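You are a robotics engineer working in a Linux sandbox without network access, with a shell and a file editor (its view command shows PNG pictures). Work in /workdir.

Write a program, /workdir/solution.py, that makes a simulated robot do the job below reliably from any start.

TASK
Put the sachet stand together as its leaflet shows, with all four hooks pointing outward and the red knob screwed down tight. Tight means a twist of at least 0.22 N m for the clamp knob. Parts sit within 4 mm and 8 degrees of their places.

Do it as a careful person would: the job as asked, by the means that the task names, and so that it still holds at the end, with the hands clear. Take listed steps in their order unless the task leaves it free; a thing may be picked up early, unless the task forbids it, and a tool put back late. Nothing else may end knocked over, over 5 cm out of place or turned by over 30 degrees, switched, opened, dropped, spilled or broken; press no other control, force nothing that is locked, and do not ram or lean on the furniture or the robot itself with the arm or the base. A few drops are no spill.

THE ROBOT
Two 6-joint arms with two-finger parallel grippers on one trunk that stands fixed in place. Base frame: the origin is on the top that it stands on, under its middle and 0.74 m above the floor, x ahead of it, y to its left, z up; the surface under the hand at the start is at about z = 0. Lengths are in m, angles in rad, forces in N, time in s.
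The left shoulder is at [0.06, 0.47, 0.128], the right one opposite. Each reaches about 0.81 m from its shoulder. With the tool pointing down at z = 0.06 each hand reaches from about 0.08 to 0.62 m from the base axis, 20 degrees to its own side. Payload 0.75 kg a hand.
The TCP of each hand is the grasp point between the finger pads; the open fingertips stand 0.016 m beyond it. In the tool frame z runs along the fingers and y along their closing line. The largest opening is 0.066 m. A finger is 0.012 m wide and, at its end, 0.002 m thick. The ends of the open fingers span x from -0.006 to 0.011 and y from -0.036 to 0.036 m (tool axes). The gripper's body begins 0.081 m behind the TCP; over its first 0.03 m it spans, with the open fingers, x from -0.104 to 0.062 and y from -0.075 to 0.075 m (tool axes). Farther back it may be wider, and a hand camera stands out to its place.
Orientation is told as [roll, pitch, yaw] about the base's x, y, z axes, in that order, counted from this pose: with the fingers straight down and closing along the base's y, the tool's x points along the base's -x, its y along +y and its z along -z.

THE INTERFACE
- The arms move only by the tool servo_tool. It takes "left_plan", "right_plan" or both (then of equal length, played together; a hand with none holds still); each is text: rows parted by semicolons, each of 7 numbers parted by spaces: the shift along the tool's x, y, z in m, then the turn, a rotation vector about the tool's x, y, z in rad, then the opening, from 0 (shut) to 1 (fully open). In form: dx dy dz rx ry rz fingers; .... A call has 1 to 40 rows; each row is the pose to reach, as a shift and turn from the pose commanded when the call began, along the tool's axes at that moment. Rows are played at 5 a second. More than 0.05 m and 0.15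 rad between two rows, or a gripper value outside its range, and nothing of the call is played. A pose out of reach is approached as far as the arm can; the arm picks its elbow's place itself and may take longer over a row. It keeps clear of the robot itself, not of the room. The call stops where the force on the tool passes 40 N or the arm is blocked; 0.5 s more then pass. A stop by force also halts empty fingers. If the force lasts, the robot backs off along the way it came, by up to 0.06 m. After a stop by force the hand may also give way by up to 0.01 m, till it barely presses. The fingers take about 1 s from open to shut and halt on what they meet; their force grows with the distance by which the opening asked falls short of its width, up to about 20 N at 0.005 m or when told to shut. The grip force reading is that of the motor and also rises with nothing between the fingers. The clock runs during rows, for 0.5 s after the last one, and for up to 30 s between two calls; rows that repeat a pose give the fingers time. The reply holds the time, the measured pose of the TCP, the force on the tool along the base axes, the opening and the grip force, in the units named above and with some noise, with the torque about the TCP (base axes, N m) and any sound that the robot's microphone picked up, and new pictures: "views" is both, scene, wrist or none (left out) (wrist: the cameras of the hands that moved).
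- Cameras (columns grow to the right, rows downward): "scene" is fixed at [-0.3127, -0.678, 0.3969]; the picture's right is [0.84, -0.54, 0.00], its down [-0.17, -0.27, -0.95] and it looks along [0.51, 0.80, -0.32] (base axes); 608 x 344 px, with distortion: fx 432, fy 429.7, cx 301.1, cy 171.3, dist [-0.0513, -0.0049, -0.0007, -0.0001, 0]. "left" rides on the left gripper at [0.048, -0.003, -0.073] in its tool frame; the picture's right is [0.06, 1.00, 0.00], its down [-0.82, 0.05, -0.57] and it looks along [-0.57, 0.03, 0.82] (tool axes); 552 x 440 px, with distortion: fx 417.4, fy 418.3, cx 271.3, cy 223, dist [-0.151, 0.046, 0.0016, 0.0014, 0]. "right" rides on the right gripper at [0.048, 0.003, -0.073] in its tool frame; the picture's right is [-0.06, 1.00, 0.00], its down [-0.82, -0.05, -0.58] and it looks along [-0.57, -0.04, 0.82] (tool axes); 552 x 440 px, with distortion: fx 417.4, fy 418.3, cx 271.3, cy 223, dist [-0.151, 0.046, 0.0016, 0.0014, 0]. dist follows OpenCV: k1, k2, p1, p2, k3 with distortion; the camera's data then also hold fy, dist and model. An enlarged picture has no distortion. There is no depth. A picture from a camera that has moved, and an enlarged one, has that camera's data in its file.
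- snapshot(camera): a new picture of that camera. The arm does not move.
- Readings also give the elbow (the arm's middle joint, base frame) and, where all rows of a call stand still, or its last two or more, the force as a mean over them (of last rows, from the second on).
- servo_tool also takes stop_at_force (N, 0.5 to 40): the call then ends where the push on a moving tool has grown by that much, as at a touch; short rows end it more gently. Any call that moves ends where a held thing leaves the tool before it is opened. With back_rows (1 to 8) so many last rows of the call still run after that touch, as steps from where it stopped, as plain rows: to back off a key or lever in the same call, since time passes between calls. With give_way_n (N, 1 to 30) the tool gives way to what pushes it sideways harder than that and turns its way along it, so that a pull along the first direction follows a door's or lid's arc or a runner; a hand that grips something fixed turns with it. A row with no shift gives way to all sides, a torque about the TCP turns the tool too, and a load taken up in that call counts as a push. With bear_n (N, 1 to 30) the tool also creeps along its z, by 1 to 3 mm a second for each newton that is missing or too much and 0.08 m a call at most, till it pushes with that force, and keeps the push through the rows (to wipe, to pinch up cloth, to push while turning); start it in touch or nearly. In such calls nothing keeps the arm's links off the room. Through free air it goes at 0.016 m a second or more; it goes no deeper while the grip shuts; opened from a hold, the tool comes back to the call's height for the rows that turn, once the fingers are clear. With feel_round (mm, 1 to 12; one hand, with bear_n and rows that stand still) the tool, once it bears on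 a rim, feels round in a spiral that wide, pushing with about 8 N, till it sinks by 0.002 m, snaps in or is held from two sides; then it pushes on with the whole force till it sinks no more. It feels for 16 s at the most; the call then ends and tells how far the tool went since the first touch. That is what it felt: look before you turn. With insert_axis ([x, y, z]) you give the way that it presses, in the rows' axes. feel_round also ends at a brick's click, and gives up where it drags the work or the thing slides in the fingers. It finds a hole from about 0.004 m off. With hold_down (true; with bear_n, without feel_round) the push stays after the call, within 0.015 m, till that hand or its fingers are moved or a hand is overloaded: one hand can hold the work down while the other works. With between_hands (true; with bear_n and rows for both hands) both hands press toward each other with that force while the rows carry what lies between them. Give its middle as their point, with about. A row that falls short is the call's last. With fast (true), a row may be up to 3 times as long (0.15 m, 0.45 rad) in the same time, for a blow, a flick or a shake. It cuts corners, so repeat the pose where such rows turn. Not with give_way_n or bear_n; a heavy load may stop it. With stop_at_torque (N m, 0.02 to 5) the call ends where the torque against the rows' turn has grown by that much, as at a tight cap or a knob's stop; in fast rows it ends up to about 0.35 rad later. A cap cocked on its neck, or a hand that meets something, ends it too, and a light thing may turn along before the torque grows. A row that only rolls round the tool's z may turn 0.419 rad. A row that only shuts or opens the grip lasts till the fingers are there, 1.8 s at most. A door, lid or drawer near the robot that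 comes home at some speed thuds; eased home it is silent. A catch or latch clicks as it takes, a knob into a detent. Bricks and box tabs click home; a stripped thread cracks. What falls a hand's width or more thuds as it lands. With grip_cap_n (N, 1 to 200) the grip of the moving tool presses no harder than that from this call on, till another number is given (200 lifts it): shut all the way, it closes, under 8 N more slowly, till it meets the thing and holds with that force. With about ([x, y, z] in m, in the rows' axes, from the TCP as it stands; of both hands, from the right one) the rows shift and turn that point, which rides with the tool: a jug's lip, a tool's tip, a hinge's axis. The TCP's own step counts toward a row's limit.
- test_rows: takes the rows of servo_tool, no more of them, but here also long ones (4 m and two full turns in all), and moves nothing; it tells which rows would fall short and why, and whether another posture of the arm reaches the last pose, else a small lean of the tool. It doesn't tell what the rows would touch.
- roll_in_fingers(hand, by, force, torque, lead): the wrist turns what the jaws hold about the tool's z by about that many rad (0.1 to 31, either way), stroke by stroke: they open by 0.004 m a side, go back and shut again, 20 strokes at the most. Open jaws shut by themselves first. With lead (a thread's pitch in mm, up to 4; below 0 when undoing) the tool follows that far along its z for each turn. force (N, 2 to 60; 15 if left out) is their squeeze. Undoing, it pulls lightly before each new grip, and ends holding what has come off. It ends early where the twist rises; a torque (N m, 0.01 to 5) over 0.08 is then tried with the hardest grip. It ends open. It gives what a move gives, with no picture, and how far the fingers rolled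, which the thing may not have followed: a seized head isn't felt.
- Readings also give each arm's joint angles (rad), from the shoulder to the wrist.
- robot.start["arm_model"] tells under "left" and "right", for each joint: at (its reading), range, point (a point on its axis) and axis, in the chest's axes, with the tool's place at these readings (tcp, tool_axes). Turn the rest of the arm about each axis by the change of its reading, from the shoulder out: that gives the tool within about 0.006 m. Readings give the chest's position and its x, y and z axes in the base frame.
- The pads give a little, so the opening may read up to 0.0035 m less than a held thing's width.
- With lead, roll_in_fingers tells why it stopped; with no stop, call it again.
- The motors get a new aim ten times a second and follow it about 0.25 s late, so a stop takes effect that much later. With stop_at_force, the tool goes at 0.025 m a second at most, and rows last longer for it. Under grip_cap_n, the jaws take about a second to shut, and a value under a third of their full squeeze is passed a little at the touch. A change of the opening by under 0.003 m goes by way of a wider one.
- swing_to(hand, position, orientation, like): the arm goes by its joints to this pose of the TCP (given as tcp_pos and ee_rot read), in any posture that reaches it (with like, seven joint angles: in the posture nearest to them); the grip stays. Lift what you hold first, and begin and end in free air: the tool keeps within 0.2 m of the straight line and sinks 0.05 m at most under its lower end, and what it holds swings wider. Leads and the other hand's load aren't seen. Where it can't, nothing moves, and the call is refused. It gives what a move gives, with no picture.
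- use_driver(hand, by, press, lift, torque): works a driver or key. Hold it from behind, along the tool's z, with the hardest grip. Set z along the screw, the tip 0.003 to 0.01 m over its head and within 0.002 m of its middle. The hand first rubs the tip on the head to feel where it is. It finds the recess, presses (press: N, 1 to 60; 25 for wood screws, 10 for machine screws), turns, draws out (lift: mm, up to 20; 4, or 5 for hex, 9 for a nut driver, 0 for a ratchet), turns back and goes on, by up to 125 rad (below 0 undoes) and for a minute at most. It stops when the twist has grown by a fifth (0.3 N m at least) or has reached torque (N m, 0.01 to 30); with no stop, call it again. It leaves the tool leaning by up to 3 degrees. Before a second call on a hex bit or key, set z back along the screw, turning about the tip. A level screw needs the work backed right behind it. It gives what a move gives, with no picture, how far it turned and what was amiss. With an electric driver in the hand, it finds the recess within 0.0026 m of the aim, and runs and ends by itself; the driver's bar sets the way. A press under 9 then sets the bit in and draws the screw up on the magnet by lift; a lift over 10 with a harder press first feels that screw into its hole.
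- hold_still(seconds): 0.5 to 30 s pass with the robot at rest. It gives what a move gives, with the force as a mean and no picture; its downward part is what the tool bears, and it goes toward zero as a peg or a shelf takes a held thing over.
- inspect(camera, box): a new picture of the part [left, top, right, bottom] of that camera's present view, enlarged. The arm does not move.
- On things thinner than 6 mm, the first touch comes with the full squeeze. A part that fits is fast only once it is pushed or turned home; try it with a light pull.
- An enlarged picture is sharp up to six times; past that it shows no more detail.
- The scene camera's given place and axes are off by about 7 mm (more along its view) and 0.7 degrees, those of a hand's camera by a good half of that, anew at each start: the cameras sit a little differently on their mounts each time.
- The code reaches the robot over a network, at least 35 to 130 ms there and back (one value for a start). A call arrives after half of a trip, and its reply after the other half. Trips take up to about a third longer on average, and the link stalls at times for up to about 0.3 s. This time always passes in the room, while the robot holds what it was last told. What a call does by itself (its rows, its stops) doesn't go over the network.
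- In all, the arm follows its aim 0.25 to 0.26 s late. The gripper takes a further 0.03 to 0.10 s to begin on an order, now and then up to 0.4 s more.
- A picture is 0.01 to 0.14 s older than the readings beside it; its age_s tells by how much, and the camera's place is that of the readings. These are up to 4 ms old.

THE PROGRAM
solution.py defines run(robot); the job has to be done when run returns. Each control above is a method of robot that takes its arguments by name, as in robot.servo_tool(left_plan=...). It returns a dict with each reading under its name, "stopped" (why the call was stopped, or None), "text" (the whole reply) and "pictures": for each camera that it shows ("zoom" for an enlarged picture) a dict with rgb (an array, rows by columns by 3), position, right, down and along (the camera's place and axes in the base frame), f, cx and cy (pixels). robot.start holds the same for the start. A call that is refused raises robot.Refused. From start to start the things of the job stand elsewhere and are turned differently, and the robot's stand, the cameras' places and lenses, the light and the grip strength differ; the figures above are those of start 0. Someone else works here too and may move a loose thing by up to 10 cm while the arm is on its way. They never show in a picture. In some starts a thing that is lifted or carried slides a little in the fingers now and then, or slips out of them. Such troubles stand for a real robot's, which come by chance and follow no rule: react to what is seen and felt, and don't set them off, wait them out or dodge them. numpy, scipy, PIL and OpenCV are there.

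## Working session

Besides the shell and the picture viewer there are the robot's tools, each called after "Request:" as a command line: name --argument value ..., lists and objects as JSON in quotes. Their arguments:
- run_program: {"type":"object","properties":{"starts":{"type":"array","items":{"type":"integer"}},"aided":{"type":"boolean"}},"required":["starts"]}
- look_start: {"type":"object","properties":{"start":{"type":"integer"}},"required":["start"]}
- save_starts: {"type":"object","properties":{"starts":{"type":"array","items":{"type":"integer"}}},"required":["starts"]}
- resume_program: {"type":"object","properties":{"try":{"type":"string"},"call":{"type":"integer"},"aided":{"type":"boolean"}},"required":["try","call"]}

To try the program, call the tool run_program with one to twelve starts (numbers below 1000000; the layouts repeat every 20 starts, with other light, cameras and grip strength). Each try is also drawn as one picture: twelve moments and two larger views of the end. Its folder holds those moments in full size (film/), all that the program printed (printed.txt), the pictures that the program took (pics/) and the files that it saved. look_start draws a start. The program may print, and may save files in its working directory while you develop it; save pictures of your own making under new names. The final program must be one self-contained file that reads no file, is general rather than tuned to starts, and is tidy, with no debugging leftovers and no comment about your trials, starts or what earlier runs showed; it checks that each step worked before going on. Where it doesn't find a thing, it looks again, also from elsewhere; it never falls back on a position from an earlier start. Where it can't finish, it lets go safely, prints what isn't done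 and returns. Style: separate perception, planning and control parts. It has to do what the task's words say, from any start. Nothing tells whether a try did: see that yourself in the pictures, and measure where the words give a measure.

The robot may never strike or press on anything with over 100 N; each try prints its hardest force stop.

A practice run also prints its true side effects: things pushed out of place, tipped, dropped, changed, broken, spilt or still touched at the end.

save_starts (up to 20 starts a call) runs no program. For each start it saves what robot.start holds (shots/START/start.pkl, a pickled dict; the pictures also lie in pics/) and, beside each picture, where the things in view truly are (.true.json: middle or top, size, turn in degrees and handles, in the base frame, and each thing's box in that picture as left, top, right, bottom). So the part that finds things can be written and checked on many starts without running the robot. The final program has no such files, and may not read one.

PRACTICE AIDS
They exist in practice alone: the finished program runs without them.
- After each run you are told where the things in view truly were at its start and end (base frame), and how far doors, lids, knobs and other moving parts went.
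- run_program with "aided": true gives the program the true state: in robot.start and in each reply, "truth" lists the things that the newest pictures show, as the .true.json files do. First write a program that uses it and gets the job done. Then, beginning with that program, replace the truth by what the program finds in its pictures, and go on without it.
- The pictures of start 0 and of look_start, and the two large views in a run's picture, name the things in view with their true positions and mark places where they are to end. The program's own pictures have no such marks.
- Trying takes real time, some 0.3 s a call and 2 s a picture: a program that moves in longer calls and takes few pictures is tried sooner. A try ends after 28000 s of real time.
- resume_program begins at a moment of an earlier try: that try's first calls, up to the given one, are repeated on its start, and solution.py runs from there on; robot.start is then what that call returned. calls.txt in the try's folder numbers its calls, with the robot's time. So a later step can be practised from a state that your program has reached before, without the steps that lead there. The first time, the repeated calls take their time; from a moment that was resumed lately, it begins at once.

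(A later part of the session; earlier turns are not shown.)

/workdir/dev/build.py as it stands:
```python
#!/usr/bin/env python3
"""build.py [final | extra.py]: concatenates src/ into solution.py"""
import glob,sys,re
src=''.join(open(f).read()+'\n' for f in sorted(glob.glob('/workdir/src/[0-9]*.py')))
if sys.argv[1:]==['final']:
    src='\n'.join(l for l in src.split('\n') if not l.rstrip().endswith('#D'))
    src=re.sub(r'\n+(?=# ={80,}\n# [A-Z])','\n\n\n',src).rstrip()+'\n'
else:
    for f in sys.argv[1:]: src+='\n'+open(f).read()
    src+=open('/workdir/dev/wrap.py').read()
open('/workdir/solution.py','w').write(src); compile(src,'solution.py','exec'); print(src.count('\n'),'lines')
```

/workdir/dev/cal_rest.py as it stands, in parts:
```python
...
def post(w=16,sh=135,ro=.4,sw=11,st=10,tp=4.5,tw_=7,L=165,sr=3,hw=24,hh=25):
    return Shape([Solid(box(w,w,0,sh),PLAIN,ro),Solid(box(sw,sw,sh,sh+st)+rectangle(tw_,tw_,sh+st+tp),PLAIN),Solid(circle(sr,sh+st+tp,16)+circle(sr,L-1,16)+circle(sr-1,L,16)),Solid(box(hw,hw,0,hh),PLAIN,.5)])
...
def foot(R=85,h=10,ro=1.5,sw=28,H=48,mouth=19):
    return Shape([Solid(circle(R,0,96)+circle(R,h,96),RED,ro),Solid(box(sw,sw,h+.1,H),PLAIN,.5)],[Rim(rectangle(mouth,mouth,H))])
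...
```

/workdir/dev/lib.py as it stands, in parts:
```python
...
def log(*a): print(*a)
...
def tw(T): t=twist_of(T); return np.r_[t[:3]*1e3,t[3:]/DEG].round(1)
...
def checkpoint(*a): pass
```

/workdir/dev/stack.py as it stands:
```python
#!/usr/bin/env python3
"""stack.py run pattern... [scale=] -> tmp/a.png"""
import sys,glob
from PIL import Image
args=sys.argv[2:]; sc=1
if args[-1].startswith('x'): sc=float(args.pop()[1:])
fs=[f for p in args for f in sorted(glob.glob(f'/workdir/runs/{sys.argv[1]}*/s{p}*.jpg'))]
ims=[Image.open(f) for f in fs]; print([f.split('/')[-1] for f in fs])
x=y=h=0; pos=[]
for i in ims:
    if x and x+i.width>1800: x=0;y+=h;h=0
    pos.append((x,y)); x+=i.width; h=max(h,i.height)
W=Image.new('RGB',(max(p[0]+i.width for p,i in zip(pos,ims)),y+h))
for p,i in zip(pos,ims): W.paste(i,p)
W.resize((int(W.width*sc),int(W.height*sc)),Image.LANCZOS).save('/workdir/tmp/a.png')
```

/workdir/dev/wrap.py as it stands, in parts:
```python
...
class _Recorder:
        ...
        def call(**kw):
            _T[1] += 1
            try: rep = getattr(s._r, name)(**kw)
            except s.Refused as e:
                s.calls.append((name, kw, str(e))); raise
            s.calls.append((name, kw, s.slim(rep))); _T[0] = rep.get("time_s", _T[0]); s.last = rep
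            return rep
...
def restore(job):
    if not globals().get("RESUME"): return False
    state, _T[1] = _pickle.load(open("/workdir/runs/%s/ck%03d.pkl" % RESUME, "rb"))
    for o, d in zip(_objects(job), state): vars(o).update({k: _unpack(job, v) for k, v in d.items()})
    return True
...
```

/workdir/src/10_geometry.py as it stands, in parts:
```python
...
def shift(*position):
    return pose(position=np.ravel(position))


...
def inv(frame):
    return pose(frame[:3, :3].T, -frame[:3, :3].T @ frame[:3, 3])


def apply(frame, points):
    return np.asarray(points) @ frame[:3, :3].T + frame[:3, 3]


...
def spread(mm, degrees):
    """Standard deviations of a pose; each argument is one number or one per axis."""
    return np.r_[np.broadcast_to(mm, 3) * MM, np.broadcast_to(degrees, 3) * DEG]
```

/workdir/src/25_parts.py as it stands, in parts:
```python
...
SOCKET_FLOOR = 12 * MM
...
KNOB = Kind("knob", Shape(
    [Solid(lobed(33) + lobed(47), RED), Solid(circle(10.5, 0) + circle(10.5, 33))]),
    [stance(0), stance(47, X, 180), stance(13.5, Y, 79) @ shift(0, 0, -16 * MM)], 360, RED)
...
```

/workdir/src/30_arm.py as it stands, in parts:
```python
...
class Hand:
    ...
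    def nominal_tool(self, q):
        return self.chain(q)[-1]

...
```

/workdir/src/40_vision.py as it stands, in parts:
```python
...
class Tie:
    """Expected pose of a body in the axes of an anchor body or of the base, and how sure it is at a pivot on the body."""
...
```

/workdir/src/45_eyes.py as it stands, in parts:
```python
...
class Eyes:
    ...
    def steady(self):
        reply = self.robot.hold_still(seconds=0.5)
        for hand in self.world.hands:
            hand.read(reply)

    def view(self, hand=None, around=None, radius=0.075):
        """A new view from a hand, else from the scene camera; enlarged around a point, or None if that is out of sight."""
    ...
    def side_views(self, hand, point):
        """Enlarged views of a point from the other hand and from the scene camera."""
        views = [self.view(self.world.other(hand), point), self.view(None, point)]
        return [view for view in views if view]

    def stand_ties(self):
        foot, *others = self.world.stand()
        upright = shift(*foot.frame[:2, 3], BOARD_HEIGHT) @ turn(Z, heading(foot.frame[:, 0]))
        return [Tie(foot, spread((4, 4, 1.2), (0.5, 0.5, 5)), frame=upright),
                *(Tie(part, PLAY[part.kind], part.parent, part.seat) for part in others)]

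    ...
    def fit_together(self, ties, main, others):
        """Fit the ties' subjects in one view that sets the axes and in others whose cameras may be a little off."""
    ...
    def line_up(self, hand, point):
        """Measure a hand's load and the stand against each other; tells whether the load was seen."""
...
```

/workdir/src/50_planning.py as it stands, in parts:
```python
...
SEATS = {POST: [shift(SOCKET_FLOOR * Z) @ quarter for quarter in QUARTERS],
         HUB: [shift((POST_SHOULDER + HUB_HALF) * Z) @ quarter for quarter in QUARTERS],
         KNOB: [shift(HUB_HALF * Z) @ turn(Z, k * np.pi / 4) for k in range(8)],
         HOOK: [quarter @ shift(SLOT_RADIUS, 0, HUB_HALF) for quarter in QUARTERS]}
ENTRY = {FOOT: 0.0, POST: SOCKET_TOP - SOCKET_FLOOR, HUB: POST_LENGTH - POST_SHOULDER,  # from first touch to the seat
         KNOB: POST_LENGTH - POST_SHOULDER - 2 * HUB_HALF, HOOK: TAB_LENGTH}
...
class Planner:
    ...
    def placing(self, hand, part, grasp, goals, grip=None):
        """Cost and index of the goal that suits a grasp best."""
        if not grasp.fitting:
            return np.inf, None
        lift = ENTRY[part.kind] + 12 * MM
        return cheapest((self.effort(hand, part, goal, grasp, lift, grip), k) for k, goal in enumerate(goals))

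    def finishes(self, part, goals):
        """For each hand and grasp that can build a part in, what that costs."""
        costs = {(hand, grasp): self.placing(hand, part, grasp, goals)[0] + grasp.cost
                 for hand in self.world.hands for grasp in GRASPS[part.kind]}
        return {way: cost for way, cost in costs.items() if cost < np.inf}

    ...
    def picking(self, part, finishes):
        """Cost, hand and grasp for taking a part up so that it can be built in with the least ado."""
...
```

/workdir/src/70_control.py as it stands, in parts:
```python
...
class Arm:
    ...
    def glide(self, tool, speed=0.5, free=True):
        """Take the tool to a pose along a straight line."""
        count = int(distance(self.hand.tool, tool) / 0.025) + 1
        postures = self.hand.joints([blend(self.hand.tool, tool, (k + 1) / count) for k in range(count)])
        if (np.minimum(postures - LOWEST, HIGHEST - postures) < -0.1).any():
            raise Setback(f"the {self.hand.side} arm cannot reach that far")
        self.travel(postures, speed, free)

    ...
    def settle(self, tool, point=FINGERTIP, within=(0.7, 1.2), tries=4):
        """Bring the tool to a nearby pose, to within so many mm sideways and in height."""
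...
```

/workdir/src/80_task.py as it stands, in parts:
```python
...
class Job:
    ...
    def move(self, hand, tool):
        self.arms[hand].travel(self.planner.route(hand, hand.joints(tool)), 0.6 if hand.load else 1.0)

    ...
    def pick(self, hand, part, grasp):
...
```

View /workdir/tmp/a.png

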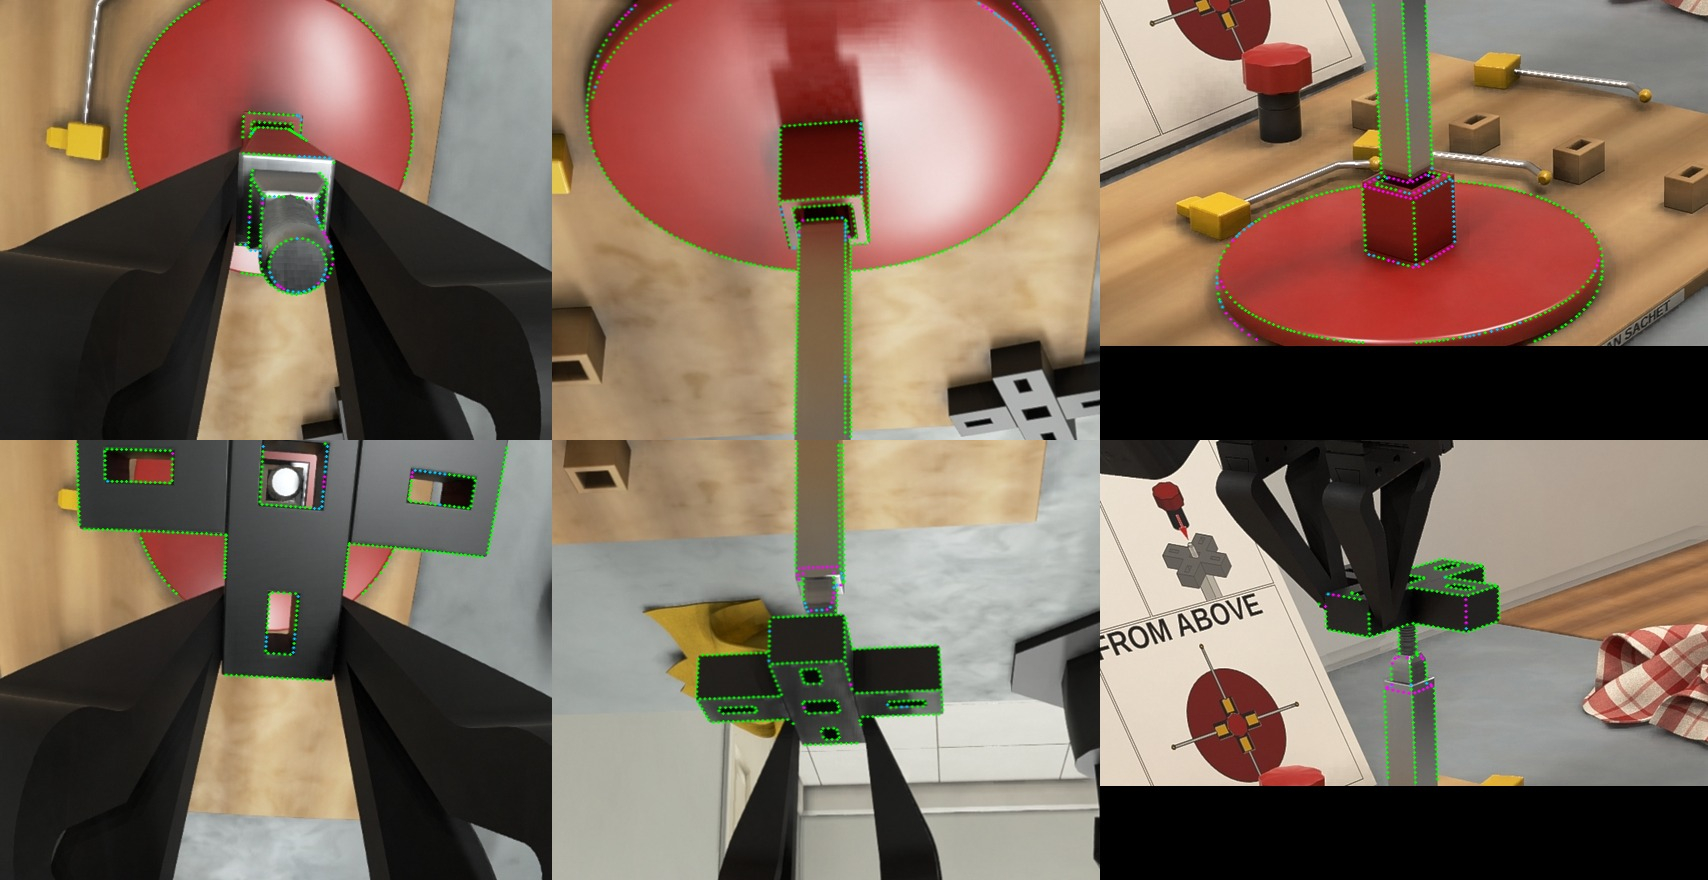

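```bash
cd /workdir; sed -i 's/^SOCKET_FLOOR = .*/SOCKET_FLOOR = 16 * MM/' src/25_parts.py
cat > tmp/exp.py <<'E'
RESUME=("011_start4",123)
def run(robot):
    job=Job(robot); w=job.world; restore(job); P=job.planner
    w.post.seat=shift(0,0,.004)@w.post.seat
    part,parent=w.knob,w.hub
    goals=[parent.frame@s for s in SEATS[part.kind]]
    c,(hand,grasp)=P.picking(part,P.finishes(part,goals)); log('plan',c,hand.side,tw(grasp.frame))
    job.pick(hand,part,grasp)
    c,k=P.placing(hand,part,grasp,goals,hand.grip); log('place',c,k); seat=SEATS[KNOB][k]
    arm=job.arms[hand]; entry=ENTRY[KNOB]; tip=0*Z
    above=lambda h: shift(h*Z)@parent.frame@seat@inv(hand.grip)
    miss=lambda: tw(inv(parent.frame@seat)@part.frame)
    job.move(hand,above(entry+.012))
    for look in range(3):
        job.eyes.line_up(hand,part.frame[:3,3]); log('miss',miss())
        if look<2: arm.settle(above(entry+.0025),apply(hand.grip,tip),(.5,1.2),5)
    checkpoint(job,'hover')
    arm.glide(above(entry-.005),.08,free=False); log('down',miss(),tw(inv(hand.nominal_tool(arm.aim))@hand.nominal_tool(hand.q)))
    job.eyes.line_up(hand,part.frame[:3,3]); log('miss',miss(),tw(hand.grip))
    checkpoint(job,'on')
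    for by in (6.28,12.6):
        r=arm.call('roll_in_fingers',hand=hand.side,by=by,force=15,torque=.3,lead=1.25); log(r['text'][:1200]); log(hand.q)
        hand.load=None
        ties=job.eyes.stand_ties()+[Tie(part,spread((2,2,4),(3,3,40)))]
        job.eyes.steady(); job.eyes.fit_together(ties,job.eyes.view(hand),job.eyes.side_views(hand,part.centre)); log('after',miss(),tw(w.foot.frame),tw(inv(hand.tool)@part.frame))
        checkpoint(job,'rolled')
E
python3 dev/build.py tmp/exp.py
```

```text
1647 lines
```

Request:
resume_program --try "011_start4" --call 123 --aided true

```text
start 4: the program ran to its end; ended at 396 s after 49 calls; force stops 0; side effects: none; picture: runs/012_start4/film.png
truly, at the start (base frame, m): stand foot middle [0.264, -0.035, 0.033], turned -90.0 degrees; square post middle [0.394, 0.095, 0.092], turned -90.0 degrees; cross hub middle [0.182, 0.174, 0.017], turned -75.0 degrees; display hook middle [0.325, -0.151, 0.016], turned -163.0 degrees; display hook middle [0.084, -0.174, 0.007], turned 178.0 degrees; display hook middle [0.345, -0.279, 0.016], turned -167.0 degrees; display hook middle [0.375, -0.069, 0.016], turned -96.0 degrees; clamp knob middle [0.431, -0.134, 0.033], turned 74.0 degrees; stand kit board middle [0.309, -0.035, 0.017], turned -90.0 degrees; stand leaflet middle [0.575, -0.048, 0.133], turned -91.0 degrees; red dishcloth middle [0.398, -0.514, 0.019]; yellow duster middle [0.365, 0.435, 0.014]
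truly, at the end (base frame, m): stand foot middle [0.264, -0.035, 0.033], turned -90.0 degrees; square post middle [0.264, -0.035, 0.108], turned -180.0 degrees; cross hub middle [0.264, -0.035, 0.168], turned 90.0 degrees; display hook middle [0.325, -0.151, 0.016], turned -163.0 degrees; display hook middle [0.084, -0.174, 0.007], turned 178.0 degrees; display hook middle [0.345, -0.279, 0.016], turned -167.0 degrees; display hook middle [0.375, -0.069, 0.016], turned -96.0 degrees; clamp knob middle [0.264, -0.035, 0.207], turned -143.0 degrees; stand kit board middle [0.309, -0.035, 0.017], turned -90.0 degrees; yellow duster middle [0.365, 0.435, 0.014]; stand leaflet middle [0.575, -0.048, 0.133], turned -91.0 degrees
```

```bash
cd /workdir && cat runs/012_start4/log.txt | cut -c1-400 && cat tmp/exp.py && wc -l src/*.py dev/*.py
```

```text
[123   0.0] plan 0.34765429502678197 right [  0.    0.   49.  176.5 -35.1   0. ]
[127 264.2] follow knob 0.72 [ 0.4 -0.7  1.8 -0.6 -0.1  0.2]
[129 267.7]    settled right [ 0.2  0.9  1.1 -4.4 -4.1  1.3]
[130 269.1]    settled right [ 0.1 -0.4  0.8  1.6  0.7  2. ]
[131 270.6] closed right 33.4 33.5
[134 273.7] load knob 0.66 107 [ 0.7  0.1 -0.   0.1 -1.1 -0.5]
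[134 273.7] place 0.367518245433525 7
[139 284.8] stand 0.93 [ 0.2 -1.4 -0.2  0.3  0.3 -0.3]
[139 284.8] load knob 0.64 105 [ 0.2  0.1 -0.1  0.3  1.1 -0.6]
[139 284.8]    side view 0.71 [-1.3 -2.4  1.   0.   0.1 -0. ]
[139 284.8]    side view 0.76 [-0.3  1.4 -0.9  0.1  0.  -0.2]
[139 284.8] line up {'foot': 0.96, 'post': 0.83, 'hub': 0.92, 'knob': 0.5} [-0.6 -0.2  0.8 -0.5  0.4 -0.3]
[139 284.8] miss [ 4.8  1.1 30.2 -1.5 -1.6  1.5]
[144 293.8]    settled right [-1.1 -0.6  1.9  2.1 -1.4  1.4]
[148 294.9] stand 0.94 [-0.2  0.  -0.2  0.1 -0.1  1. ]
[148 294.9] load knob 0.65 104 [ 0.5  0.2 -0.6  0.1 -0.5 -0.1]
[148 294.9]    side view 0.7 [-1.3 -1.6  0.8  0.1  0.  -0.1]
[148 294.9]    side view 0.79 [-0.4  0.9 -0.4  0.1  0.  -0.4]
[148 294.9] line up {'foot': 0.95, 'post': 0.89, 'hub': 0.92, 'knob': 0.43} [-0.5 -0.1  1.   0.  -0.  -0.1]
[148 294.9] miss [-0.6 -1.  15.   0.5  0.6  0.2]
[153 304.5]    settled right [ 0.7  0.3  2.3  6.9 -8.3  1.9]
[157 305.6] stand 0.93 [ 0.6 -0.2 -0.2  0.  -0.1  0.8]
[157 305.6] load knob 0.65 105 [ 0.5  0.1 -1.  -0.2  0.1 -0.1]
[157 305.6]    side view 0.72 [-1.1 -1.5  0.5  0.1  0.1 -0. ]
[157 305.6]    side view 0.8 [-0.3  1.1 -0.4  0.1  0.  -0.3]
[157 305.6] line up {'foot': 0.93, 'post': 0.89, 'hub': 0.92, 'knob': 0.43} [-0.5 -0.1  1.   0.2 -0.3 -0.1]
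[157 305.6] miss [ 0.1  0.9 14.9  0.6  0.2  0.1]
[157 305.6] CHECKPOINT hover
[158 311.2] down [0.3 0.1 9.5 0.3 0.  0.1] [ 3.3  3.  21.1  2.3 -1.9 -0. ]
[162 312.3] stand 0.92 [-0.2  0.   0.1  0.   0.  -0.1]
[162 312.3] load knob 0.63 105 [ 0.4  0.1 -0.8 -0.2 -0.  -0. ]
[162 312.3]    side view 0.72 [-0.8 -1.6  0.6  0.1  0.  -0.1]
[162 312.3]    side view 0.8 [-0.4  0.9 -0.5  0.1  0.  -0.3]
[162 312.3] line up {'foot': 0.95, 'post': 0.87, 'hub': 0.9, 'knob': 0.45} [-0.4 -0.1  0.9  0.2 -0.1 -0. ]
[162 312.3] miss [ 0.5 -0.   9.2  0.5  0.4  0.2] [   0.3    0.    49.  -175.9   37.8   -0.8]
[162 312.3] CHECKPOINT on
[163 345.9] time_s: 345.9
left_tcp_pos: [0.2314, 0.3375, 0.2979]
left_ee_rot: [0.033, -0.506, -1.569]
left_force: [1.7, 0.1, -0.3]
left_wrist_torque: [0.0, 0.0, 0.06]
left_opening: 0.066
left_finger_force: 0.1
left_joint angles: [0.213, -0.614, 0.0, 1.967, 0.485, 1.628, -1.279]
left_elbow: [-0.0621, 0.4965, 0.406]
right_tcp_pos: [0.2725, -0.0374, 0.2148]
right_ee_rot: [-0.038, 0.005, -1.957]
right_force: [0.3, 3.5, 1.3]
right_wrist_torque: [0.09, -0.09, -0.11]
right_opening: 0.0308
right_finger_force: 13.3
right_joint angles: [1.098, 0.452, 0.0, 0.977, 0.04, 1.71, 3.06]
right_elbow: [0.1437, -0.3038, 0.3744]
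chest position: [-0.0, 0.0001, 0.1281]
chest axes: [[1.0, 0.0, 0.0], [0.0, 1.0, 0.0], [0.0, 0.0, 1.0]]
fingers rolled: 0.052
strokes: 3
stopped: the arm has no room for the strokes
[163 345.9] [1.098 0.452 0.975 0.039 1.712 3.061]
[167 347.0]    side view 0.45 [-1.8 -1.3  0.3  0.2 -0.2  0.2]
[167 347.0]    side view 0.58 [ 0.7  0.4 -0.4 -0.1  0.1  0.2]
[167 347.0] after [  0.   -8.7 -11.2  -3.   -0.2 -43.9] [266.  -34.8   8.1   0.1   0.2   0.1] [  0.8   1.   49.7 175.7 -36.2  -1.3]
[167 347.0] CHECKPOINT rolled
[168 394.1] time_s: 394.1
left_tcp_pos: [0.2312, 0.3375, 0.2981]
left_ee_rot: [0.035, -0.508, -1.571]
left_force: [0.0, -0.1, 0.4]
left_wrist_torque: [0.0, 0.03, 0.04]
left_opening: 0.066
left_finger_force: 0.1
left_joint angles: [0.213, -0.616, 0.0, 1.967, 0.485, 1.628, -1.279]
left_elbow: [-0.0621, 0.4965, 0.406]
right_tcp_pos: [0.2708, -0.0419, 0.2664]
right_ee_rot: [-0.038, -0.004, -1.95]
right_force: [-5.2, -9.3, -8.7]
right_wrist_torque: [0.16, -0.07, -0.02]
right_opening: 0.0659
right_finger_force: 0.0
right_joint angles: [1.098, 0.503, 0.0, 0.716, 0.04, 1.929, 3.061]
right_elbow: [0.1513, -0.2937, 0.3609]
chest position: [-0.0, 0.0001, 0.1281]
chest axes: [[1.0, 0.0, 0.0], [0.0, 1.0, 0.0], [0.0, 0.0, 1.0]]
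stopped: the force on the tool changed by as much as was asked; the commanded pose is now the measured one
fingers rolled: 1.745
strokes: 2
[168 394.1] [1.098 0.506 0.708 0.04  1.935 3.062]
[172 395.2]    side view 0.39 [ 0.9 -0.8  0.8  0.1  0.2 -0.1]
[172 395.2]    side view 0.49 [-0.7 -0.2 -0.4  0.  -0.1 -0.2]
[172 395.2] after [ -1.1  -8.4 -12.1  -1.2  -3.  -52.3] [266.7 -34.7   8.8   0.2   0.4  -0. ] [   4.6    0.6  100.  -178.1   23.2    3.5]
[172 395.2] CHECKPOINT rolled
[172 395.2] cpu 28 s, pictures 23
RESUME=("011_start4",123)
def run(robot):
    job=Job(robot); w=job.world; restore(job); P=job.planner
    w.post.seat=shift(0,0,.004)@w.post.seat
    part,parent=w.knob,w.hub
    goals=[parent.frame@s for s in SEATS[part.kind]]
    c,(hand,grasp)=P.picking(part,P.finishes(part,goals)); log('plan',c,hand.side,tw(grasp.frame))
    job.pick(hand,part,grasp)
    c,k=P.placing(hand,part,grasp,goals,hand.grip); log('place',c,k); seat=SEATS[KNOB][k]
    arm=job.arms[hand]; entry=ENTRY[KNOB]; tip=0*Z
    above=lambda h: shift(h*Z)@parent.frame@seat@inv(hand.grip)
    miss=lambda: tw(inv(parent.frame@seat)@part.frame)
    job.move(hand,above(entry+.012))
    for look in range(3):
        job.eyes.line_up(hand,part.frame[:3,3]); log('miss',miss())
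        if look<2: arm.settle(above(entry+.0025),apply(hand.grip,tip),(.5,1.2),5)
    checkpoint(job,'hover')
    arm.glide(above(entry-.005),.08,free=False); log('down',miss(),tw(inv(hand.nominal_tool(arm.aim))@hand.nominal_tool(hand.q)))
    job.eyes.line_up(hand,part.frame[:3,3]); log('miss',miss(),tw(hand.grip))
    checkpoint(job,'on')
    for by in (6.28,12.6):
        r=arm.call('roll_in_fingers',hand=hand.side,by=by,force=15,torque=.3,lead=1.25); log(r['text'][:1200]); log(hand.q)
        hand.load=None
        ties=job.eyes.stand_ties()+[Tie(part,spread((2,2,4),(3,3,40)))]
        job.eyes.steady(); job.eyes.fit_together(ties,job.eyes.view(hand),job.eyes.side_views(hand,part.centre)); log('after',miss(),tw(w.foot.frame),tw(inv(hand.tool)@part.frame))
        checkpoint(job,'rolled')
    15 src/00_head.py
    85 src/10_geometry.py
   116 src/20_shapes.py
    80 src/25_parts.py
   130 src/30_arm.py
    36 src/35_world.py
   297 src/40_vision.py
   297 src/45_eyes.py
   213 src/50_planning.py
   123 src/70_control.py
   133 src/80_task.py
    78 dev/base.py
    11 dev/build.py
    62 dev/cal.py
    54 dev/cal_finger.py
    42 dev/cal_finger2.py
    22 dev/cal_foot.py
    25 dev/cal_hook.py
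    16 dev/cal_hub.py
    26 dev/cal_leaf.py
    24 dev/cal_rest.py
    19 dev/errfit.py
    27 dev/kin0.py
    35 dev/lib.py
    38 dev/mock.py
    13 dev/mont.py
    15 dev/stack.py
    43 dev/t_survey.py
    29 dev/tri.py
    84 dev/wrap.py
  2188 total
```

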